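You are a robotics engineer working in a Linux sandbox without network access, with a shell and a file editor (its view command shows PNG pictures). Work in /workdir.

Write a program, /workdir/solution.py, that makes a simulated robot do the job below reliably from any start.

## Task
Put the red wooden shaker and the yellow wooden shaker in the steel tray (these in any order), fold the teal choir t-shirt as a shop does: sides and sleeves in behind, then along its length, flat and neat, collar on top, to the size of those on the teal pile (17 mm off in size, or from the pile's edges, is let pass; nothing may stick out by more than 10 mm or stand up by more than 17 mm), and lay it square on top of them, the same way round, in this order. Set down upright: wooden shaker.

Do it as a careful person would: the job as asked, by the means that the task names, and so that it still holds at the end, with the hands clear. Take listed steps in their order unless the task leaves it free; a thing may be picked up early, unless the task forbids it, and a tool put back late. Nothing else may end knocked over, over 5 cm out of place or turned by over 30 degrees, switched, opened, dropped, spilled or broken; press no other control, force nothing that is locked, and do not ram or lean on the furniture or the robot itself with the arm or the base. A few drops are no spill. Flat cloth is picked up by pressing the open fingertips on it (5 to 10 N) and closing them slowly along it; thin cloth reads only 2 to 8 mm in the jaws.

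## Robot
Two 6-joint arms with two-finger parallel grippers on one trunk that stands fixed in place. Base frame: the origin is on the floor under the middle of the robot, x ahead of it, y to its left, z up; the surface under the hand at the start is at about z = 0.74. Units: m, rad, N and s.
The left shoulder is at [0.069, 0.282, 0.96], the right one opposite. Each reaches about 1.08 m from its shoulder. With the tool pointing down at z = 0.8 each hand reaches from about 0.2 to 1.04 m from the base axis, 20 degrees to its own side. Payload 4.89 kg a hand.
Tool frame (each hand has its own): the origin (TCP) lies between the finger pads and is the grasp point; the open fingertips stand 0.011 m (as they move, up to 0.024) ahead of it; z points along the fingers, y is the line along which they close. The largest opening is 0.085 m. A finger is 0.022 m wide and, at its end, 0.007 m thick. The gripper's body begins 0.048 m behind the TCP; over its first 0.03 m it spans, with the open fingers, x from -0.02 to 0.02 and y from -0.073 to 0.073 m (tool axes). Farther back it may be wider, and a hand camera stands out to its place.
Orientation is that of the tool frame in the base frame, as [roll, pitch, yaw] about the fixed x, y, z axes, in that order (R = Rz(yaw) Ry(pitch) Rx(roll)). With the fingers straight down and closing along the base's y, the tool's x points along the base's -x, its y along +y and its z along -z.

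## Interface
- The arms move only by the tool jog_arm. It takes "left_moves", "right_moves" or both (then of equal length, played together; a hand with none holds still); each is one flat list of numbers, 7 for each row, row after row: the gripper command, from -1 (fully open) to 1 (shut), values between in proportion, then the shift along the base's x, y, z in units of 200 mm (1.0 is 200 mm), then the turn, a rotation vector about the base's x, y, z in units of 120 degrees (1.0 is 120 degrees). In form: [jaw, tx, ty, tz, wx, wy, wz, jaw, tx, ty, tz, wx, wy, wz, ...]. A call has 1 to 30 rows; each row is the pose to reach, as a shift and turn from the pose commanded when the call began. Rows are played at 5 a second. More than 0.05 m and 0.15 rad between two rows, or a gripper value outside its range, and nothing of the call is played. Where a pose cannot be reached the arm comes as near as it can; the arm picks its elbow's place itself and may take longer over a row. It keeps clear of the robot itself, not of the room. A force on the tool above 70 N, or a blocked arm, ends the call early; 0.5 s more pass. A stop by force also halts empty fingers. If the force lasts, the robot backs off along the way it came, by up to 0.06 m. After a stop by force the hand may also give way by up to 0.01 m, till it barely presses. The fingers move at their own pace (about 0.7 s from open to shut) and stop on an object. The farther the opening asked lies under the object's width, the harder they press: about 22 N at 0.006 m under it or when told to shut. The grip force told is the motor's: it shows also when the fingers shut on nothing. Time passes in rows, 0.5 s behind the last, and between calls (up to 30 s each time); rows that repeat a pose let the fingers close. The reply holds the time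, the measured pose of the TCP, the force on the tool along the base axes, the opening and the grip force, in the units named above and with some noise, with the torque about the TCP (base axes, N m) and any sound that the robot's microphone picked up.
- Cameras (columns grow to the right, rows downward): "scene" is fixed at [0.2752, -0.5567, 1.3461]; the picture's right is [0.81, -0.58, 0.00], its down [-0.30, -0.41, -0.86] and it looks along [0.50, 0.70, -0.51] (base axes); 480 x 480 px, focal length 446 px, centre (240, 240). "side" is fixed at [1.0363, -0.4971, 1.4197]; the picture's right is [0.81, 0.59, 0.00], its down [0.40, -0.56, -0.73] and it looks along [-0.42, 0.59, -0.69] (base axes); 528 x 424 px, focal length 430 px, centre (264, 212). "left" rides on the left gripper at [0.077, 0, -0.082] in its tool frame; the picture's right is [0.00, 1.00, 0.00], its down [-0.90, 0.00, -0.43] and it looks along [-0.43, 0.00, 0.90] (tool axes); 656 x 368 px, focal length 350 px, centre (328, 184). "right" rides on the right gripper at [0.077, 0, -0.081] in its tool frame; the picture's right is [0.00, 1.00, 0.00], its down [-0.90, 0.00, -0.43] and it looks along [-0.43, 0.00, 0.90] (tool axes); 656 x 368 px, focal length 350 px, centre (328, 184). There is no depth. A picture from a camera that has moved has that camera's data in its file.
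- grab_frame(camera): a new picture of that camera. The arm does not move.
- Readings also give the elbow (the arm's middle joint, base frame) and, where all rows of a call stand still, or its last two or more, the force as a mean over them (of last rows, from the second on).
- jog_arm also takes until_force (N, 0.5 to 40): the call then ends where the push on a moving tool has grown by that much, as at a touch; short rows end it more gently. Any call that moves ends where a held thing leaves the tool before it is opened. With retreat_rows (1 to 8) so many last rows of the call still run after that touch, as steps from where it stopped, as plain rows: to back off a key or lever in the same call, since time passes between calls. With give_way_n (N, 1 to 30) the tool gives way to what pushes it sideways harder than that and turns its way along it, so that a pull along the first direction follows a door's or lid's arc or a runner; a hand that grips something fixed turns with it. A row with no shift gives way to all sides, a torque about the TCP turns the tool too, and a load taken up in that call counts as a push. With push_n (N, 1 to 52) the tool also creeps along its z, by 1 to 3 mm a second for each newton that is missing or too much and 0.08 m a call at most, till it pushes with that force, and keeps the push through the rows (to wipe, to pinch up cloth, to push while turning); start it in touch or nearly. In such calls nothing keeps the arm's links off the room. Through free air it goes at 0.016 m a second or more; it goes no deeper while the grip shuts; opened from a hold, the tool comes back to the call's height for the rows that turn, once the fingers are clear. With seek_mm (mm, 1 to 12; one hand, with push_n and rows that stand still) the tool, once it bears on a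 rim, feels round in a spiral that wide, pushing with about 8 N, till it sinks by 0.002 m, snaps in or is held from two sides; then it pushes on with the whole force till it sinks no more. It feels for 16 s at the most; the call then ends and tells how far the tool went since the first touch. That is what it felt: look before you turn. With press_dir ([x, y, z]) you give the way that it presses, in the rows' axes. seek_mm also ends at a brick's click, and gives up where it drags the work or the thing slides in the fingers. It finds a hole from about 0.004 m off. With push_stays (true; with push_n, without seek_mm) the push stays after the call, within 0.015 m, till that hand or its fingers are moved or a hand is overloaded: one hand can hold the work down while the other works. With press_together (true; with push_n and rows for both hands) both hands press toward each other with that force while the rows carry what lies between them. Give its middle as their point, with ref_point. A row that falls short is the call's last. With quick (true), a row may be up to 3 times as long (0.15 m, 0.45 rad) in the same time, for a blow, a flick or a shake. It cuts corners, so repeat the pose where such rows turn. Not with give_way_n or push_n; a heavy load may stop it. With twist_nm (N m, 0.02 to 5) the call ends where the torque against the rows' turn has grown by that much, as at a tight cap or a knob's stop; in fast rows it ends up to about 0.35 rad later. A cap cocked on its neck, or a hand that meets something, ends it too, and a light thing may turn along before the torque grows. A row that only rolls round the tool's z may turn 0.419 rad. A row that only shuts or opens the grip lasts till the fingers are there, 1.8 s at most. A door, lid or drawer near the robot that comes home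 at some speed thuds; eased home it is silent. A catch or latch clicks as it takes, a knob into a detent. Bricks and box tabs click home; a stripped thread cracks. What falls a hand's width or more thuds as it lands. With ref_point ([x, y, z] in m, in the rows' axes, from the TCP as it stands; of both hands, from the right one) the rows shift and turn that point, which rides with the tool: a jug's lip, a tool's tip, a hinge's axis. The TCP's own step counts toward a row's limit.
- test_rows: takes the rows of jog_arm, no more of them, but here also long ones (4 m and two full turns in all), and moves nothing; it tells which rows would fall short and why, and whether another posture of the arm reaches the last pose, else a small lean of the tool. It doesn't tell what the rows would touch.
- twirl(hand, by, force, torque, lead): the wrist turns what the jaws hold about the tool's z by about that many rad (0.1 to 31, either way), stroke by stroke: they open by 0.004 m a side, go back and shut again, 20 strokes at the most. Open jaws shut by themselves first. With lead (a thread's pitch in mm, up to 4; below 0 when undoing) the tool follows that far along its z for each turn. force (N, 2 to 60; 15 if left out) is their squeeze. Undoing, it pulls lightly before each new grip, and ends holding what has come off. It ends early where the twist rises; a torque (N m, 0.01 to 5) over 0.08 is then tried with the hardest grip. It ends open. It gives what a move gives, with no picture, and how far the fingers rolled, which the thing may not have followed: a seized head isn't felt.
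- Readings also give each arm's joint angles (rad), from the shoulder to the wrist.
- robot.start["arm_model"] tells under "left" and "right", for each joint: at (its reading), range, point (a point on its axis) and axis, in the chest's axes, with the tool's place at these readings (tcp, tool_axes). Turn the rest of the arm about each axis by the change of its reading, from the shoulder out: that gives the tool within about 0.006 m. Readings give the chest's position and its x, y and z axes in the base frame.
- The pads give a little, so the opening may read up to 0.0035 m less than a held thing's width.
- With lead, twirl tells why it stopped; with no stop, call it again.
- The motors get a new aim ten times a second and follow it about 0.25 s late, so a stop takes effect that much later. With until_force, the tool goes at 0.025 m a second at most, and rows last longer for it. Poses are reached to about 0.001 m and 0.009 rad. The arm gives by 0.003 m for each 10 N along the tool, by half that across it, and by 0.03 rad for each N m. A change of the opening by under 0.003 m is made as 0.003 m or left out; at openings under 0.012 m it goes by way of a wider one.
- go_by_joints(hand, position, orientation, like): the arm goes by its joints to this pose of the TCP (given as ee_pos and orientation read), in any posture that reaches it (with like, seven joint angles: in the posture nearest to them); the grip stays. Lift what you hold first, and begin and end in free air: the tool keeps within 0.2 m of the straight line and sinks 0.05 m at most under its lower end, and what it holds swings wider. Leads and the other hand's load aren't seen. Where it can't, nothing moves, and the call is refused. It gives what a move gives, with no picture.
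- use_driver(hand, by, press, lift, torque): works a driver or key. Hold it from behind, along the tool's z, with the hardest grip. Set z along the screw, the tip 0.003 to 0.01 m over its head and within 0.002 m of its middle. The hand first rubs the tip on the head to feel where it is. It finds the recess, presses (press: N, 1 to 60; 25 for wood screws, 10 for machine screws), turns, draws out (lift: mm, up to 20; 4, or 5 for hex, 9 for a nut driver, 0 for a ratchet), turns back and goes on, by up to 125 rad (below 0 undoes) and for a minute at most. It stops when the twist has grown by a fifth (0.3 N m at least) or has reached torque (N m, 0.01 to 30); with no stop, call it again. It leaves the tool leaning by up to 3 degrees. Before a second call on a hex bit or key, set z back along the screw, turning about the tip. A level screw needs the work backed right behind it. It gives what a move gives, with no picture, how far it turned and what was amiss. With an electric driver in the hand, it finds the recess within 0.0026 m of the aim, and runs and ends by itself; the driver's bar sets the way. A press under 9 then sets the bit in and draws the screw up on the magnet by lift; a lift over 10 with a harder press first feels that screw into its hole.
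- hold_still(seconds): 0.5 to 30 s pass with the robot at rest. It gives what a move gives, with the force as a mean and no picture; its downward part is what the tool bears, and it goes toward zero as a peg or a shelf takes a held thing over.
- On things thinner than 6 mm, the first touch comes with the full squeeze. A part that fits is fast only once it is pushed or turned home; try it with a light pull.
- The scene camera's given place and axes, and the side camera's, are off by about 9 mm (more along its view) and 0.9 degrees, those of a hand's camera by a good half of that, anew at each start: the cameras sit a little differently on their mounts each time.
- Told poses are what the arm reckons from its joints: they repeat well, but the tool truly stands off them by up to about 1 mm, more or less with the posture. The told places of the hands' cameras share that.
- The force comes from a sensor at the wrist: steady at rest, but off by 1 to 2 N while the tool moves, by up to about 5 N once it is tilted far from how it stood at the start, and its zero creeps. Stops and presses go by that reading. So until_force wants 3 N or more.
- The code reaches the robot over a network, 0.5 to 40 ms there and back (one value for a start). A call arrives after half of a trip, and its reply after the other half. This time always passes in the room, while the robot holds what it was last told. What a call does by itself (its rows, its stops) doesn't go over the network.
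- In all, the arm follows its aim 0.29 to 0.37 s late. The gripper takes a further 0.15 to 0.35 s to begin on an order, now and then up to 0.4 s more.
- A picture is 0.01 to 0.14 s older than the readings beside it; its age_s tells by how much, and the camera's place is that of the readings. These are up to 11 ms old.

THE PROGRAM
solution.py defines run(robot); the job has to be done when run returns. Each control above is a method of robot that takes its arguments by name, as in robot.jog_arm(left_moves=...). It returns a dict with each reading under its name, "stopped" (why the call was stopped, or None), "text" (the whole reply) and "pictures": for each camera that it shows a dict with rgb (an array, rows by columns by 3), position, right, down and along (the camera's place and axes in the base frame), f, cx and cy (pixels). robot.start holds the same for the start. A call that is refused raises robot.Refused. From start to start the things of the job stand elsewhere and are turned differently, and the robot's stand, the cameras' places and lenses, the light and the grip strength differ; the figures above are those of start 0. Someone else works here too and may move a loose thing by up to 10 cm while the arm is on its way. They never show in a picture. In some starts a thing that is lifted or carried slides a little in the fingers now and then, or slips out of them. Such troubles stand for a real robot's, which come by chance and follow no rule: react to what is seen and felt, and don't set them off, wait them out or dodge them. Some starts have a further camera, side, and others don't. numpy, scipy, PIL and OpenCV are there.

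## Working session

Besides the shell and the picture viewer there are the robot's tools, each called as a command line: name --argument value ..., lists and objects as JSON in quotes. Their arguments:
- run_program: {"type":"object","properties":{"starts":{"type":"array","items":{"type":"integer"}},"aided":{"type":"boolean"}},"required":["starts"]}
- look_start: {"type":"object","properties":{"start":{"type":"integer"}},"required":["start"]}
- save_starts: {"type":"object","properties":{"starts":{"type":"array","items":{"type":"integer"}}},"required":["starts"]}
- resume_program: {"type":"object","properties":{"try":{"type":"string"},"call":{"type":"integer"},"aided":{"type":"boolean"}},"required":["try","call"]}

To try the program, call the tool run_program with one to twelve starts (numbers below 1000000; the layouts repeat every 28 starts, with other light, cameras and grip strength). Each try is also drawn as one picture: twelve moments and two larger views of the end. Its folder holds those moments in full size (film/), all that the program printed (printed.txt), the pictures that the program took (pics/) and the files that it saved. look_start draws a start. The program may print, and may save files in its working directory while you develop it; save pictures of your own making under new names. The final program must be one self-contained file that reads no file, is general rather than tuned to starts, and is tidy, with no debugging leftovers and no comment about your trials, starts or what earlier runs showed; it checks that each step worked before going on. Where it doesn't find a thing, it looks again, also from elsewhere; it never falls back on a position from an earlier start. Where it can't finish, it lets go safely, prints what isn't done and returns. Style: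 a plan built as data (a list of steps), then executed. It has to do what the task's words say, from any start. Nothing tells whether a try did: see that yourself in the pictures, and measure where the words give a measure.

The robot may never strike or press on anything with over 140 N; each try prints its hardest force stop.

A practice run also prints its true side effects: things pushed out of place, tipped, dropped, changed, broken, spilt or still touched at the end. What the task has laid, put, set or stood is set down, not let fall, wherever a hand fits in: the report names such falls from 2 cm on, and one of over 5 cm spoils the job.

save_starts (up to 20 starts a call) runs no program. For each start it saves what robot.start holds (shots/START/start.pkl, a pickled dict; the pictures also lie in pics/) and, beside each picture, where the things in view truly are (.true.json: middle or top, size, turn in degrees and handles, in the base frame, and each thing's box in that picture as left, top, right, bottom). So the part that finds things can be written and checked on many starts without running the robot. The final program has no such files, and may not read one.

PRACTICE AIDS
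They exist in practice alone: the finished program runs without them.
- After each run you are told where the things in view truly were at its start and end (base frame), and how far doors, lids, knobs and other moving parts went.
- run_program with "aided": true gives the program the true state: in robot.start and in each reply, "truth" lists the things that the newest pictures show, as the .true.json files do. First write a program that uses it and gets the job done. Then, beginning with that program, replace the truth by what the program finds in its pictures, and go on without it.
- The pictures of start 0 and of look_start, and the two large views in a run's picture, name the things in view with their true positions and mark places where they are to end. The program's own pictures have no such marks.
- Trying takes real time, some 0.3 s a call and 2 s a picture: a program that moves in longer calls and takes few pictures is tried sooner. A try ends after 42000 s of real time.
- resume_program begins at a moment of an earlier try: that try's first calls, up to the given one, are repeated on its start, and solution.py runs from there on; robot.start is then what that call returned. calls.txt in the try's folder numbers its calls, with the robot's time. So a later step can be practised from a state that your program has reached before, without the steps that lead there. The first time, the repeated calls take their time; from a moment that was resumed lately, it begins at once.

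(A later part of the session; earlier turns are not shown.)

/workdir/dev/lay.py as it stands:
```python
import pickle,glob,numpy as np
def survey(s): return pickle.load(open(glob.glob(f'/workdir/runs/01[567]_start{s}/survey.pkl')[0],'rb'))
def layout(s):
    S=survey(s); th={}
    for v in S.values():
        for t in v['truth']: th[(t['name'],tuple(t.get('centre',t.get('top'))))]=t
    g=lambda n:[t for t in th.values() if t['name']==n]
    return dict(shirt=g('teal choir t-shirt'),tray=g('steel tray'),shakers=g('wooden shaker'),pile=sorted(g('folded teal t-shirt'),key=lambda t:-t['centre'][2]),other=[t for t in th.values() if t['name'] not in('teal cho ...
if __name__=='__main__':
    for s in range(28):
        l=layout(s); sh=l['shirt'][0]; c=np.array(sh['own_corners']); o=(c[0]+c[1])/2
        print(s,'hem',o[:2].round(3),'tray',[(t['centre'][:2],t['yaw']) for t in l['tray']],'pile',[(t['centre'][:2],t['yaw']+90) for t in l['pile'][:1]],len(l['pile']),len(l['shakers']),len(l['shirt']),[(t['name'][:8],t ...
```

```bash
cd /workdir; python3 - <<'E'
import cv2,numpy as np
ims=[]
for f in ['runs/019_start6/pics/028_left.png','runs/019_start13/pics/062_right.png','runs/019_start13/pics/061_right.png','runs/019_start9/pics/027_left.png','runs/019_start6/pics/063_right.png','runs/019_start6/pics/061_right.png','runs/019_start13/pics/027_left.png']:
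    im=cv2.imread(f)
    if im is None: continue
    b,g,r=cv2.split(im.astype(float)); m=(r>2*g)&(r>80)
    if m.sum()<50: continue
    y,x=[int(np.median(a)) for a in np.nonzero(m)]
    im=cv2.copyMakeBorder(im,100,100,100,100,0)
    ims.append(cv2.resize(im[y:y+200,x:x+200],None,fx=2,fy=2,interpolation=cv2.INTER_CUBIC))
cv2.imwrite('dev/m.png',np.hstack(ims[:4]))
E
```

```text
[ WARN:0@0.029] global loadsave.cpp:275 findDecoder imread_('runs/019_start13/pics/062_right.png'): can't open/read file: check file path/integrity
```

View /workdir/dev/m.png

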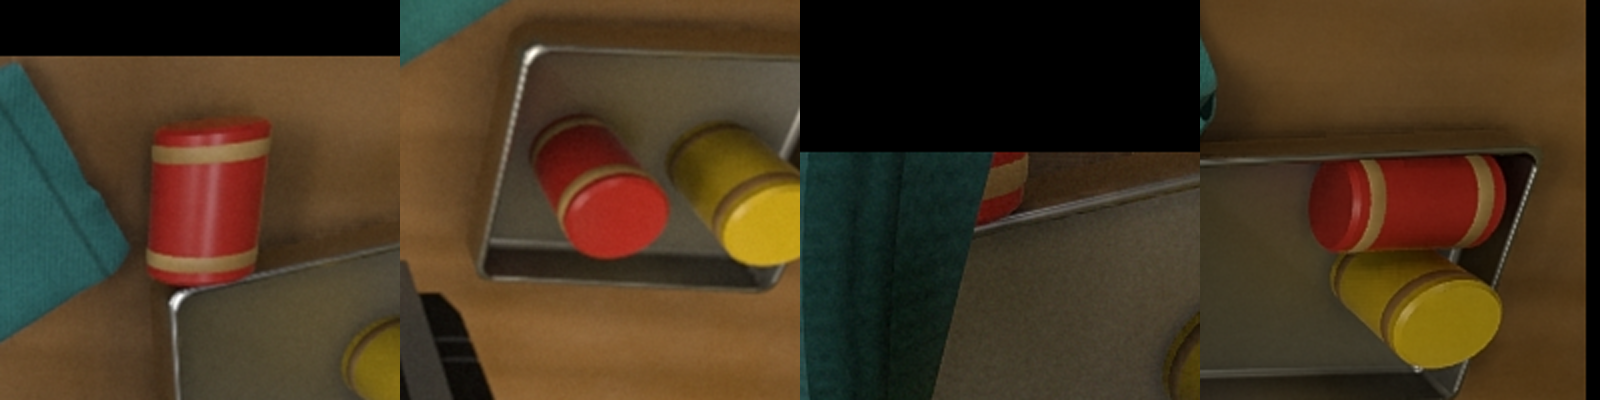

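```bash
cd /workdir; ls; ls src dev
```

```text
dev
pics
runs
shots
solution.py
src
start0
dev:
e1.py
e10.py
e11.py
e2.py
e3.py
e4.py
e5.py
e6.py
e7.py
e8.py
e9.py
kin.py
lay.py
lib.py
lib2.py
load.py
m.png
mont.py
mounts.pkl
o.py
outl.py
st.py
summ.py
survey.py
t1.py
t2.py
t3.py
t4.py
t5.py
t6.py
tab.py
v.py
x1.py
x2.py

src:
a_base.py
b_see.py
c_things.py
```

```bash
cd /workdir; cat src/a_base.py src/b_see.py
```

```text
"""Puts two shakers in a tray, folds a t-shirt as a shop does and lays it on its pile."""
from dataclasses import dataclass

import cv2
import numpy as np
from scipy.optimize import least_squares, minimize
from scipy.spatial.transform import Rotation

TABLE = 0.74
HANDS = ('left', 'right')

# The shirt's left half as it lies face up: u from the hem to the collar, v to the left.
SHIRT_HALF = [(0.0, 0.166), (0.262, 0.166), (0.247, 0.205), (0.342, 0.261), (0.399, 0.16),
              (0.436, 0.067), (0.449, 0.053), (0.439, 0.038), (0.433, 0.012)]
SHIRT = np.array([(u, -v) for u, v in SHIRT_HALF] + SHIRT_HALF[::-1])
LOGO_U, LOGO_RADIUS = 0.303, 0.035
FOLDED_LENGTH, FOLDED_WIDTH, FOLDED_THICKNESS = 0.229, 0.189, 0.021
PILE_TOP = TABLE + 2 * FOLDED_THICKNESS
SHAKER_RADIUS, SHAKER_HEIGHT = 0.021, 0.06
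TRAY_LENGTH, TRAY_WIDTH, TRAY_FLOOR, TRAY_RIM = 0.15, 0.13, TABLE + 0.004, TABLE + 0.03


class Trouble(Exception):
    """A step did not go as it should."""


# ---------------------------------------------------------------- geometry

def unit(degrees):
    return np.array([np.cos(np.radians(degrees)), np.sin(np.radians(degrees))])


def azimuth(vector):
    return float(np.degrees(np.arctan2(vector[1], vector[0])))


def wrap(degrees, period=360):
    return (degrees + period / 2) % period - period / 2


def at(point, z):
    return np.array([point[0], point[1], z])


def up(height):
    return np.array([0.0, 0.0, height])


def norm(vector):
    return np.linalg.norm(vector, axis=-1)


def turn_about(axis, degrees):
    return Rotation.from_rotvec(np.radians(degrees) * np.asarray(axis, float) / norm(axis)).as_matrix()


def tool(yaw=0.0, lean=0.0, toward=None):
    """Fingers down and turned by yaw, then leaned to point toward an azimuth (the yaw, if none)."""
    way = unit(yaw if toward is None else toward)
    return turn_about([way[1], -way[0], 0], lean) @ turn_about([0, 0, 1], yaw) @ np.diag([-1.0, 1.0, -1.0])


@dataclass
class Frame:
    """A place and a heading on the table; u runs along the heading and v to its left."""
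    origin: np.ndarray
    heading: float

    @property
    def axes(self):
        return np.array([unit(self.heading), unit(self.heading + 90)])

    def world(self, local):
        return self.origin + np.asarray(local, float) @ self.axes

    def local(self, world):
        return (np.asarray(world, float)[..., :2] - self.origin) @ self.axes.T

    def moved(self, u=0.0, v=0.0, turn=0.0):
        return Frame(self.world([u, v]), self.heading + turn)


def rectangle(length, width):
    return np.array([(-1, -1), (1, -1), (1, 1), (-1, 1)]) * (length / 2, width / 2)


# ---------------------------------------------------------------- pictures

class View:
    """A hand camera's picture. The mount is how far the camera sits off its given place."""

    def __init__(self, picture, pose, opening, mount):
        self.picture = picture
        self.rgb = cv2.GaussianBlur(picture['rgb'].astype(np.float32), (0, 0), 0.8)
        self.middle = np.array([picture['cx'], picture['cy']]) - 0.5
        self.remount(mount)
        self.clear = self._clear_of_fingers(pose, opening)
        red, green, blue = cv2.split(self.rgb)
        teal = ((green - red) / (green + red + 20) > 0.07).astype(np.uint8)
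        self.teal = cv2.morphologyEx(teal, cv2.MORPH_OPEN, disc(3))
        among_teal = cv2.morphologyEx(self.teal, cv2.MORPH_CLOSE, disc(25)) > 0
        pale = (blue > 0.66 * red) & (red > 1.5 * np.median(red[self.teal > 0]) if self.teal.any() else False)
        self.lettering = among_teal & pale & (red > 0.8 * green)

    def remount(self, mount):
        given = np.array([self.picture[key] for key in ('right', 'down', 'along')], float).T
        self.position = np.array(self.picture['position'], float) + given @ mount[:3]
        self.axes = given @ Rotation.from_rotvec(mount[3:]).as_matrix()

    def pixels(self, points):
        local = (np.asarray(points, float) - self.position) @ self.axes
        return self.middle + self.picture['f'] * local[..., :2] / np.maximum(local[..., 2:], 0.01)

    def ground(self, pixels, z):
        """Where the rays through these pixels meet the level z."""
        flat = (np.asarray(pixels, float) - self.middle) / self.picture['f']
        rays = flat @ self.axes[:, :2].T + self.axes[:, 2]
        reach = (z - self.position[2]) / np.minimum(rays[..., 2], -0.01)
        return self.position[:2] + reach[..., None] * rays[..., :2]

    def sample(self, image, points):
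        """The image's values at points in the room; zero outside of the picture."""
        pixels = self.pixels(points).astype(np.float32)
        rows = pixels.reshape(-1, pixels.shape[-2], 2)
        return cv2.remap(image, rows, None, cv2.INTER_LINEAR).reshape(pixels.shape[:-1] + image.shape[2:])

    def _clear_of_fingers(self, pose, opening):
        position, orientation = pose
        clear = np.zeros(self.rgb.shape[:2], np.uint8)
        clear[3:-3, 3:-3] = 1
        inner, tip = opening / 2 - 0.004, 0.026 - 0.013 * (opening / 0.085) ** 2
        finger = [(x, y, z) for x in (-0.014, 0.014) for y, z in
                  ((inner, tip), (inner + 0.014, tip), (inner, -0.04), (inner + 0.034, -0.04))]
        for side in (-1, 1):
            corners = self.pixels(position + (np.array(finger) * (1, side, 1)) @ orientation.T)
            cv2.fillConvexPoly(clear, cv2.convexHull(corners.astype(np.int32)), 0)
        return clear

    def tints(self):
        """How much redder and how much bluer than the table top each pixel is."""
        red, green, blue = cv2.split(np.log(cv2.GaussianBlur(self.rgb, (0, 0), 1.0) + 4))
        redness, blueness = red - green, blue - green
        wood = (self.clear > 0) & (abs(redness - 0.32) < 0.14) & (abs(blueness + 0.6) < 0.25)
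        if wood.sum() < 500:
            raise Trouble('the table is not in view')
        return redness - np.median(redness[wood]), blueness - np.median(blueness[wood])

    def paint(self, colour):
        redness, blueness = self.tints()
        painted = redness > 0.22 if colour == 'red' else \
            (3 * redness + blueness < -0.5) & (blueness < 0.05) & (abs(redness + 0.1) < 0.25)
        painted = cv2.morphologyEx(painted.astype(np.uint8) & self.clear, cv2.MORPH_OPEN, disc(5))
        return cv2.morphologyEx(painted, cv2.MORPH_CLOSE, disc(13))

    def cloth(self):
        """The teal patches, with their prints filled in, as contours."""
        closed = cv2.morphologyEx(self.teal | self.lettering, cv2.MORPH_CLOSE, disc(5))
        contours, _ = cv2.findContours(closed, cv2.RETR_EXTERNAL, cv2.CHAIN_APPROX_NONE)
        return [c[:, 0] for c in contours if cv2.contourArea(c) > 1500]

    def cloth_edge(self):
        """Pixels on the cloth's visible outline, and for each a pixel just outside of it."""
        edge, outside = [np.zeros((0, 2))], [np.zeros((0, 2))]
        for contour in self.cloth():
            along = (np.roll(contour, -4, 0) - np.roll(contour, 4, 0)).astype(float)
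            normal = along[:, ::-1] * (-1, 1) / np.maximum(norm(along), 1e-6)[:, None]
            seen = self.clear[contour[:, 1], contour[:, 0]] > 0
            edge.append((contour + 0.5 * normal)[seen][::2])
            outside.append((contour + 1.5 * normal)[seen][::2])
        return np.vstack(edge), np.vstack(outside)

    def outline(self, near_z, far_z=None):
        """The cloth's outline on the table. Edges that face the camera lie at near_z, others at far_z."""
        edge, outside = self.cloth_edge()
        points = self.ground(edge, near_z)
        along = self.ground(edge + (outside - edge)[:, ::-1] * (1, -1), near_z) - points
        normals = along[:, ::-1] * (1, -1) / np.maximum(norm(along), 1e-9)[:, None]
        normals *= np.sign(np.sum(normals * (self.ground(outside, near_z) - points), axis=1))[:, None]
        if far_z is not None:
            away = np.sum(normals * (points - self.position[:2]), axis=1) > 0
            points[away] = self.ground(edge[away], far_z)
        return Outline(points, normals)

    def logos(self):
        """The rims, in pixels, of the whole yellow discs that lie on teal cloth."""
        red, green, blue = cv2.split(self.rgb)
        on_cloth = np.zeros_like(self.teal)
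        cv2.drawContours(on_cloth, self.cloth(), -1, 1, cv2.FILLED)
        yellow = (on_cloth > 0) & (red > green) & (red - blue > 0.3 * red + 10)
        contours, _ = cv2.findContours(yellow.astype(np.uint8), cv2.RETR_EXTERNAL, cv2.CHAIN_APPROX_NONE)
        rims = []
        for contour in contours:
            rim = cv2.convexHull(contour)[:, 0].astype(float)
            area = cv2.contourArea(self.ground(rim, TABLE + 0.02).astype(np.float32))
            if 0.55 < area / (np.pi * LOGO_RADIUS ** 2) < 1.4:
                rims.append(rim)
        return rims

    def logo_places(self, z):
        return [centroid(self.ground(rim, z)) for rim in self.logos()]


def disc(size):
    return cv2.getStructuringElement(cv2.MORPH_ELLIPSE, (size, size))


def centroid(polygon):
    moments = cv2.moments((polygon * 1000).astype(np.float32))
    return np.array([moments['m10'], moments['m01']]) / moments['m00'] / 1000


def edge_gaps(polygon, points, normals):
    """For each point: how far it lies outside of, and how far from, the nearest edge that faces its way."""
    along = np.roll(polygon, -1, 0) - polygon
    outward = along[:, ::-1] * (1, -1) / norm(along)[:, None]
    offsets = points[:, None] - polygon
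    share = np.clip(np.sum(offsets * along, axis=2) / norm(along) ** 2, 0, 1)
    distance = norm(offsets - share[..., None] * along) + (normals @ outward.T < 0.6)
    nearest, rows = distance.argmin(axis=1), np.arange(len(points))
    return np.sum(offsets[rows, nearest] * outward[nearest], axis=1), distance[rows, nearest], outward[nearest]


@dataclass
class Outline:
    """Points along the edge of cloth, each with its outward direction."""
    points: np.ndarray
    normals: np.ndarray

    def __add__(self, other):
        return Outline(np.vstack([self.points, other.points]), np.vstack([self.normals, other.normals]))

    def local(self, frame):
        return frame.local(self.points), self.normals @ frame.axes.T

    def fit(self, polygon, frame, gates=(0.08, 0.05, 0.03, 0.02, 0.012, 0.008, 0.008)):
        """Moves the frame till the polygon in it lies on the outline."""
        for gate in np.repeat(gates, 2):
            points, normals = self.local(frame)
            gap, distance, outward = edge_gaps(polygon, points, normals)
            weight = np.clip(1 - (distance / gate) ** 2, 0, 1)[:, None]
            lever = points[:, 0] * outward[:, 1] - points[:, 1] * outward[:, 0]
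            system = np.column_stack([outward, lever]) * weight
            u, v, turn = np.linalg.solve(system.T @ system + np.diag([1, 1, 0.02]), system.T @ (gap * weight[:, 0]))
            frame = frame.moved(u, v, np.degrees(turn))
        return frame

    def cover(self, polygon, frame, within=0.008):
        """The share of the polygon's edge that the outline runs along."""
        ends = np.roll(polygon, -1, 0)
        marks = np.vstack([np.linspace(a, b, int(norm(b - a) / 0.01) + 1, endpoint=False) for a, b in zip(polygon, ends)])
        if not len(self.points):
            return 0.0
        return float(np.mean(norm(marks[:, None] - frame.local(self.points)).min(axis=1) < within))

    def side(self, frame, start, end, gate=0.03):
        """The straight edge near the one from start to end (cloth on its left), as its two ends."""
        start, end = np.array(start, float), np.array(end, float)
        length = norm(end - start)
        edge = Frame(frame.world(start), frame.heading + azimuth(end - start))
        points, normals = self.local(edge)
        along, across = points[(points[:, 0] > 0) & (points[:, 0] < length)
                               & (abs(points[:, 1]) < gate) & (normals[:, 1] < -0.8)].T
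        if len(along) < 8 or np.ptp(along) < 0.3 * length:
            raise Trouble('an edge of the cloth is not where it should be')
        line = np.array([0.0, np.median(across)])
        for scale in (0.01, 0.006, 0.004, 0.003):
            line = np.polyfit(along, across, 1, w=1 / (1 + ((across - np.polyval(line, along)) / scale) ** 2))
        return frame.local(edge.world([(s, np.polyval(line, s)) for s in (0, length)]))

    def farthest(self, frame, v, half_width, u_range):
        """How far along u the cloth reaches in the lane about v."""
        u, across = frame.local(self.points).T
        lane = u[(abs(across - v) < half_width) & (u > u_range[0]) & (u < u_range[1])]
        if len(lane) < 2:
            raise Trouble('an end of the cloth is not where it should be')
        return float(np.sort(lane)[-2])


def find_flat_shirt(view):
    """The frame of the shirt that lies open and face up, or None."""
    outline = view.outline(TABLE + 0.003)
    fits = [outline.fit(SHIRT, Frame(logo, heading).moved(-LOGO_U))
            for logo in view.logo_places(TABLE + 0.004) for heading in range(0, 360, 45)]
    best = max(fits, key=lambda frame: outline.cover(SHIRT, frame), default=None)
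    return best if best and outline.cover(SHIRT, best) > 0.5 else None


def calibrate(views, shirt):
    """The camera's mount error and the shirt's frame that make all views of the flat shirt agree."""
    edges = [view.cloth_edge()[0] for view in views]
    normals = np.vstack([view.outline(TABLE + 0.003).normals for view in views]) @ shirt.axes.T
    spread = np.array([0.005] * 3 + [0.01] * 3 + [0.05, 0.05, 10])

    def seen(guess):
        for view in views:
            view.remount(guess[:6])
        points = np.vstack([view.ground(edge, TABLE + 0.003) for view, edge in zip(views, edges)])
        return shirt.moved(*guess[6:]).local(points)

    guess = np.zeros(9)
    for gate in (0.03, 0.03, 0.02, 0.012, 0.008, 0.006, 0.006):
        points = seen(guess)
        gap, distance, outward = edge_gaps(SHIRT, points, normals)
        weight = np.clip(1 - (distance / gate) ** 2, 0, 1) / 0.004
        slopes = np.column_stack([np.sum((seen(guess + 0.01 * step) - points) * outward, axis=1) / 0.01
                                  for step in np.diag(spread)]) * weight[:, None]
        guess -= spread * np.linalg.solve(slopes.T @ slopes + np.eye(9), slopes.T @ (gap * weight) + guess / spread)
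    seen(guess)
    return guess[:6], shirt.moved(*guess[6:])
```

```bash
cd /workdir; cat src/c_things.py; cat dev/load.py
```

```text
def grid(middle, half, step, z):
    """A square of points at one level; rows run along x and columns along y."""
    steps = np.arange(-half, half + step / 2, step)
    return np.stack(np.broadcast_arrays(middle[0] + steps[:, None], middle[1] + steps, z), axis=-1)


def find_table_edge(view):
    """The x at which the floor gives way to the table's near edge, or None."""
    redness, blueness = view.tints()
    points = grid(view.position[:2] + (0.12, 0), 0.2, 0.002, TABLE)
    seen = view.sample(view.clear, points) > 0
    floor = seen & (view.sample(blueness, points) > 0.13) & (view.sample(redness, points) > -0.12)
    top = seen & ~floor
    steps = [floor[row - 5:row].mean() * top[row:row + 5].mean() for row in range(5, len(points) - 5)]
    return float(points[5 + int(np.argmax(steps)), 0, 0] - 0.001) if max(steps) > 0.25 else None


def find_tray(view):
    """The frame of the tray's rim, with u along its length, or None."""
    redness, blueness = view.tints()
    steel = np.where((abs(redness + 0.28) < 0.15) & (blueness > 0.05), 1.0, -1.0).astype(np.float32)
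    hidden = cv2.dilate(view.paint('red') | view.paint('yellow'), disc(5)) | (view.clear == 0)
    steel = cv2.GaussianBlur(steel * (hidden == 0), (0, 0), 1.5)
    cells = grid((0, 0), 0.1, 0.003, 0).reshape(-1, 3)[:, :2]
    outside = (abs(cells) - (TRAY_LENGTH / 2, TRAY_WIDTH / 2)).max(axis=1)
    weights = (outside < 0) / np.sum(outside < 0) - (abs(outside - 0.01) < 0.01) / np.sum(abs(outside - 0.01) < 0.01)
    cells, weights = cells[weights != 0], weights[weights != 0]

    def mismatch(guess):
        places = Frame(guess[:2], 1000 * guess[2]).world(cells)
        return -view.sample(steel, np.column_stack([places, np.full(len(places), TRAY_RIM)]))[0:] @ weights

    points = grid(view.position[:2], 0.5, 0.005, TRAY_RIM)
    level = view.sample(steel, points)
    blobs = cv2.blur(level, (22, 22)) - 0.6 * cv2.blur(level, (44, 44))
    middle = points[np.unravel_index(blobs.argmax(), blobs.shape)][:2]
    starts = sorted((np.array([*middle, heading / 1000]) for heading in range(0, 180, 15)), key=mismatch)
    best = min((minimize(mismatch, start, method='Nelder-Mead',
                         options=dict(initial_simplex=start + np.eye(4, 3) * 0.012, xatol=2e-4, fatol=1e-3))
                for start in starts[:4]), key=lambda result: result.fun)
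    return Frame(best.x[:2], wrap(1000 * best.x[2], 180)) if best.fun < -0.9 else None


@dataclass
class Shaker:
    """Where a shaker is; the axis is its heading if it lies on its side, else None."""
    place: np.ndarray
    axis: float = None
    misfit: float = 0.0

    def rims(self):
        ring = SHAKER_RADIUS * unit(np.arange(0, 360, 15)).T
        if self.axis is None:
            return np.array([at(self.place + p, TABLE + 0.002 + z) for p in ring for z in (0, SHAKER_HEIGHT)])
        frame = Frame(self.place, self.axis)
        return np.array([at(frame.world([u * SHAKER_HEIGHT, v]), TABLE + 0.002 + SHAKER_RADIUS + z)
                         for v, z in ring for u in (-0.5, 0.5)])


def fit_shaker(sightings):
    """The standing or lying cylinder that best explains silhouettes, given as (view, pixels)."""
    ways = unit(np.arange(0, 360, 15))
    view, pixels = sightings[0]
    start = view.ground(pixels.mean(axis=0), TABLE + 0.03)

    def misfit(guess):
        rims = Shaker(guess[:2], *(1000 * guess[2:])).rims()
        return np.concatenate([((view.pixels(rims) @ ways).max(axis=0) - (pixels @ ways).max(axis=0))
                               * norm(rims[0] - view.position) / view.picture['f'] for view, pixels in sightings])

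    fits = [least_squares(misfit, np.array([*start, *axis]), loss='soft_l1', f_scale=0.002, diff_step=1e-3)
            for axis in ([], [0.03], [0.09], [0.15])]
    best = min(fits, key=lambda fit: fit.cost * (1 if len(fit.x) == 2 else 1.5))
    return Shaker(best.x[:2], *(1000 * best.x[2:]), misfit=float(np.median(abs(best.fun))))


def sight_shaker(view, colour):
    """The silhouette of the shaker of that colour, or None. The shirts' yellow logos are passed over."""
    contours, _ = cv2.findContours(view.paint(colour), cv2.RETR_EXTERNAL, cv2.CHAIN_APPROX_SIMPLE)
    around_fingers = cv2.erode(view.clear, disc(5))
    found = []
    for contour in contours:
        pixels = cv2.convexHull(contour)[:, 0]
        area = cv2.contourArea(view.ground(pixels, TABLE + 0.04).astype(np.float32))
        whole = around_fingers[pixels[:, 1], pixels[:, 0]].all()
        if whole and 0.0008 < area < 0.008 and not on_teal(view, pixels):
            found.append((fit_shaker([(view, pixels.astype(float))]).misfit, pixels.astype(float)))
    misfit, pixels = min(found, key=lambda pair: pair[0], default=(np.inf, None))
    return pixels if misfit < 0.005 else None


def on_teal(view, pixels):
    """Whether a patch is a print: as wide as the logo, and with teal nearly all round it."""
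    middle = pixels.mean(axis=0)
    ring = np.clip(middle + 1.25 * (pixels - middle), 0, np.array(view.teal.shape[::-1]) - 1).astype(int)
    width = min(cv2.minAreaRect(view.ground(pixels, TABLE + 0.01).astype(np.float32))[1])
    return view.teal[ring[:, 1], ring[:, 0]].mean() > 0.6 and width > 0.057
import glob,sys,pickle,json,os,numpy as np,cv2
sys.path.insert(0,'/workdir/dev')
src=''.join(open(f).read() for f in sorted(glob.glob('/workdir/src/*.py')))
exec(compile(src,'src','exec'),globals())
from lay import survey as survey_data, layout
def mk(v,mount=np.zeros(6),opening=0.085): return View(v['pic'],v['pose'],opening,mount)
def tframe(t):
    c=np.array(t['own_corners'])[:,:2]; o=(c[0]+c[1])/2
    return Frame(o,azimuth(c[3]+c[2]-c[0]-c[1])*0.5+0.5*(azimuth(c[3]-c[2])-90))
def mounts():
    f='/workdir/dev/mounts.pkl'
    if not os.path.exists(f):
        M={}
        for s in range(28):
            S=survey_data(s); V=[mk(S[k]) for k in ('shirt','cal2')]; M[s]=calibrate(V,find_flat_shirt(V[0]))[0]
        pickle.dump(M,open(f,'wb'))
    return pickle.load(open(f,'rb'))
```

```bash
cd /workdir; cat dev/lib.py dev/lib2.py
```

```text
import time, json, pickle
import numpy as np, cv2
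from scipy.spatial.transform import Rotation as Rot

import builtins
def print(*a, **k):
    with open('log.txt', 'a') as f: builtins.print(*a, file=f)
DOWN = np.diag([-1.0, 1.0, -1.0])
TABLE = 0.74
def rot(axis, deg):
    a = np.asarray(axis, float)
    return Rot.from_rotvec(a / np.linalg.norm(a) * np.radians(deg)).as_matrix()
def tool(yaw=0.0, lean=0.0, toward=None):
    """fingers down, turned by yaw; then leaned so that they point toward azimuth `toward`"""
    R = rot([0, 0, 1], yaw) @ DOWN
    a = np.radians(yaw if toward is None else toward)
    return rot([np.sin(a), -np.cos(a), 0], lean) @ R
def jaw(width):
    return float(np.clip(1 - 2 * width / 0.085, -1, 1))

class Rig:
    def __init__(s, robot):
        s.robot = robot; s.last = robot.start
        s.jaw = {h: (1.0 if s.last[h + '_width'] < 0.012 and s.last[h+'_grasp_force']>3 else jaw(s.last[h + '_width'])) for h in ('left', 'right')}
        s.t0 = time.time(); s.n=0
    def pose(s, h):
        return np.array(s.last[h + '_ee_pos']), Rot.from_euler('xyz', s.last[h + '_orientation']).as_matrix()
    def play(s, tracks, **kw):
        """tracks: hand -> list of (p, R, jaw) rows, absolute"""
        n = max(len(t) for t in tracks.values())
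        k = -(-n // 30); size = -(-n // k)
        for i in range(0, n, size):
            args = {}
            for h, t in tracks.items():
                t = t + [t[-1]] * (n - len(t))
                p0, R0 = s.pose(h); rows = []
                for p, R, j in t[i:i + size]:
                    rows += [j, *((p - p0) / 0.2), *(Rot.from_matrix(R @ R0.T).as_rotvec() / np.radians(120))]
                    s.jaw[h] = j
                args[h + '_moves'] = [float(v) for v in rows]
            s.last = s.robot.jog_arm(**args, **kw); s.n+=1
            if s.last['stopped']:
                if 'until_force' not in kw: print('STOP', s.last['stopped'])
                break
        return s.last
    def go(s, speed=0.2, turn=0.62, hold=0, opts=None, **ways):
        """ways: hand=[(p,R,jaw),...] waypoints; None keeps the former value"""
        ways = {h: (w if isinstance(w, list) else [w]) for h, w in ways.items()}
        cur = {h: (*s.pose(h), s.jaw[h]) for h in ways}
        tracks = {h: [] for h in ways}
        for i in range(max(len(w) for w in ways.values())):
            nxt = {}; n = 1
            for h, w in ways.items():
                g = list(w[min(i, len(w) - 1)]) + [None, None]
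                nxt[h] = tuple(c if v is None else v for c, v in zip(cur[h], g))
                nxt[h] = (np.asarray(nxt[h][0], float), *nxt[h][1:])
                d = np.linalg.norm(nxt[h][0] - cur[h][0]); a = Rot.from_matrix(nxt[h][1] @ cur[h][1].T).magnitude()
                n = max(n, int(np.ceil(max(d / speed, a / turn) * 5 - 1e-6)))
            for h in ways:
                (p0, R0, j0), (p1, R1, j1) = cur[h], nxt[h]
                w = Rot.from_matrix(R1 @ R0.T).as_rotvec()
                tracks[h] += [(p0 + (p1 - p0) * t, Rot.from_rotvec(w * t).as_matrix() @ R0, j0 + (j1 - j0) * t) for t in np.arange(1, n + 1) / n]
            cur = nxt
        for h in ways: tracks[h] += [tracks[h][-1]] * hold
        return s.play(tracks, **(opts or {}))
    def jaws(s, rows=1, opts=None, hold=0, **js):
        tr = {}
        for h, j in js.items():
            p, R = s.pose(h)
            tr[h] = [(p, R, s.jaw[h] + (j - s.jaw[h]) * t) for t in np.arange(1, rows + 1) / rows] + [(p,R,j)]*hold
        return s.play(tr, **(opts or {}))
    def look(s, cam):
        r = s.robot.grab_frame(camera=cam); s.n+=1
        s.last = {**s.last, **r}
        return r['pictures'][cam]
    def say(s, tag):
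        r = s.last
        print(f"[{s.n}] {tag} t={r['clock']:.1f} real={time.time()-s.t0:.0f}", *[f"{h[0]}: {r[h+'_ee_pos']} w={r[h+'_width']} F={r[h+'_contact_force']}" for h in ('left','right')], 'stopped=',r['stopped'], flush=True)
    def truth(s, name='teal choir t-shirt'):
        for t in s.last.get('truth', []) or []:
            if t['name'] == name: return t

def unit(deg): return np.array([np.cos(np.radians(deg)), np.sin(np.radians(deg)), 0.0])
def at(p, z): return np.array([p[0], p[1], z])
def up(dz): return np.array([0, 0, dz])
def frame(t):
    c = np.array(t['own_corners']); o = (c[0] + c[1]) / 2
    eu = np.array(t['neck']) - o; eu[2] = 0; eu /= np.linalg.norm(eu)
    return o, eu, np.cross([0, 0, 1], eu)
def pinch(g, width=0.036, z=0.767, force=7, rows=5, **pts):
    """pts: hand=(p,R)"""
    g.go(**{h: [(at(p, z + 0.04), R, jaw(width)), (at(p, z),)] for h, (p, R) in pts.items()})
    g.jaws(rows=1, opts=dict(push_n=force), **{h: jaw(width) for h in pts})
    g.say('pressed')
    g.jaws(rows=rows, hold=2, opts=dict(push_n=force), **{h: 1.0 for h in pts})
    g.say('pinched')

def links(h, p, R):
    """shoulder-to-wrist stretch and the joints' places"""
    sg = 1.0 if h == 'right' else -1.0
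    base = np.array([0.06, -0.42 * sg, 0.96]); W = p - 0.242 * R[:, 2]; d = W - base
    az = np.arctan2(d[1], d[0]) - sg * np.arcsin(min(1, 0.134 / np.hypot(d[0], d[1])))
    e = np.array([np.cos(az), np.sin(az), 0]); n = np.array([-e[1], e[0], 0])
    a5 = np.cross(R[:, 2], n); a5 /= np.linalg.norm(a5)
    P5 = W - 0.1 * a5; P4 = P5 - sg * 0.134 * n
    s = np.linalg.norm(P4 - base); sc = min(s, 0.816)
    k = (P4 - base) / s; m = np.cross(k, n); a = (sc**2 + 0.425**2 - 0.392**2) / (2 * sc)
    E = base + a * k + np.sqrt(0.425**2 - a * a) * m
    return s, dict(base=base, E=E, P4=P4, P5=P5, W=W, n=sg * n)
_play = Rig.play
def play(s, tracks, **kw):
    for h, t in tracks.items():
        m = max(links(h, p, R)[0] for p, R, j in t)
        if m > 0.812: print('REACH', h, round(m, 3))
    r = _play(s, tracks, **kw)
    if not r['stopped'] and 'push_n' not in kw:
        for h, t in tracks.items():
            if np.linalg.norm(s.pose(h)[0] - t[-1][0]) > 0.012:
                print('SHORT', h, [l for l in r['text'].split('\n') if not l.startswith(('left_', 'right_', 'chest'))])
                raise SystemExit
    return r
Rig.play = play
def pinch(g, width=0.036, z=0.7645, force=7, rows=4, above=0.035, **pts):
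    g.go(**{h: [(at(p, z + above), R, jaw(width)), (at(p, z),)] for h, (p, R) in pts.items()})
    g.say('pressed')
    tr = {}
    for h in pts:
        p, R = g.pose(h); j0 = jaw(width)
        js = list(j0 + (1 - j0) * np.arange(1, rows + 1) / rows) + [1.0, 1.0, 1.0]
        tr[h] = [(p + R[:, 0] * 0.0004 * (i % 2 - 0.5), R, j) for i, j in enumerate(js)]
    g.play(tr, push_n=force)
    g.say('pinched')
class Pair:
    def __init__(s, g, pull=0.004):
        s.g = g; A, B = g.pose('left')[0], g.pose('right')[0]
        s.L = np.linalg.norm((A - B)[:2]) + pull; s.mid = (A + B) / 2
        s.yaw = np.degrees(np.arctan2(*(B - A)[1::-1])); s.R = {h: g.pose(h)[1] for h in ('left', 'right')}
    def path(s, ms, **kw):
        w = {'left': [], 'right': []}
        for m, y, *roll in ms:
            for h, k in (('left', -0.5), ('right', 0.5)):
                w[h].append((np.array(m) + k * s.L * unit(y), rot(unit(y), roll[0] if roll else 0) @ rot([0, 0, 1], y - s.yaw) @ s.R[h]))
        s.g.go(**w, **kw)
def azim(v): return np.degrees(np.arctan2(v[1], v[0]))
def brief(g):
    t = g.truth(); print('   shirt', t and (t['own_corners'], t['neck'], t['top_z']))
def reach(h, p, R, limit=0.803, tip=0.02):
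    """leans the tool outward about its fingertips, as little as needed"""
    if links(h, p, R)[0] <= limit: return p, R
    t = p + tip * R[:, 2]; d = t - [0.06, -0.42 if h == 'right' else 0.42, 0]; ax = [d[1], -d[0], 0]
    lo, hi = 0.0, 45.0
    for _ in range(10):
        a = (lo + hi) / 2; Q = rot(ax, a) @ R
        lo, hi = (a, hi) if links(h, t - tip * Q[:, 2], Q)[0] > limit else (lo, a)
    Q = rot(ax, hi) @ R
    return t - tip * Q[:, 2], Q
_play2 = Rig.play
def play2(s, tracks, **kw):
    return _play2(s, {h: [(*reach(h, p, R), j) for p, R, j in t] for h, t in tracks.items()}, **kw)
Rig.play = play2
TIP = 0.024
BASE = dict(left=np.array([0.06, 0.42, 0]), right=np.array([0.06, -0.42, 0]))
def tcp(t, R): return np.asarray(t, float) - TIP * R[:, 2]
def tip(g, h):
    p, R = g.pose(h); return p + TIP * R[:, 2]
def stance(h, t, yaw, least=0, most=32):
    """lean along the tool's yaw that reaches t and a little above"""
    for lean in np.arange(least, most + 1, 1.0):
        R = tool(yaw, lean)
        if max(links(h, tcp(at(t, z), R), R)[0] for z in (0.742, 0.775)) <= 0.803: return R
def nip(g, width=0.036, z=0.7405, force=7, rows=4, above=0.035, **pts):
    """pts: hand=(point, R)"""
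    low = {h: tcp(at(p, z + 0.011 * abs(R[2, 0])), R) for h, (p, R) in pts.items()}
    g.go(**{h: [(low[h] + up(above), R, jaw(width)), (low[h],)] for h, (p, R) in pts.items()})
    g.say('pressed')
    tr = {}
    for h in pts:
        p, R = g.pose(h); j0 = jaw(width)
        js = list(j0 + (1 - j0) * np.arange(1, rows + 1) / rows) + [1.0, 1.0, 1.0]
        tr[h] = [(p + at(R[:, 0], 0) * 0.0006 * (i % 2 - 0.5), R, j) for i, j in enumerate(js)]
    g.play(tr, push_n=force, press_dir=[0, 0, -1])
    g.say('pinched')
def tips(g, speed=0.2, turn=0.62, hold=0, opts=None, **ways):
    g.go(speed=speed, turn=turn, hold=hold, opts=opts, **{h: [(tcp(t, R), R, *j) for t, R, *j in w] for h, w in ways.items()})
def things(g, name): return [t for t in g.last['truth'] if t['name'] == name]
def shakers(g):
    o, eu, ev = frame(g.truth()); sy = o[1]
    g.go(right=([o[0] + 0.03, sy - 0.1, 1.10], tool(0)), left=([0.64, sy + 0.40, 1.05], tool(0)), speed=0.24, turn=0.7)
    g.look('left'); tray = g.truth('steel tray')
    for k, s in enumerate(sorted(things(g, 'wooden shaker'), key=lambda t: t['centre'][1])):
        p = np.array(s['centre']); q = np.array(tray['centre']) + (0.033 if k == 0 else -0.033) * unit(tray['yaw'])
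        R = tool(0, 12)
        g.go(left=[(at(p, 0.87), R, jaw(0.062)), (at(p, 0.785),)], speed=0.24)
        g.jaws(left=1.0, hold=1)
        g.go(left=[(at(p, 0.875),), (at(q, 0.875),), (at(q, 0.80),)], speed=0.24)
        g.go(left=(at(q, 0.789),), speed=0.05)
        g.jaws(left=jaw(0.056))
        g.go(left=(at(q, 0.88),), speed=0.24)
    return tray
```

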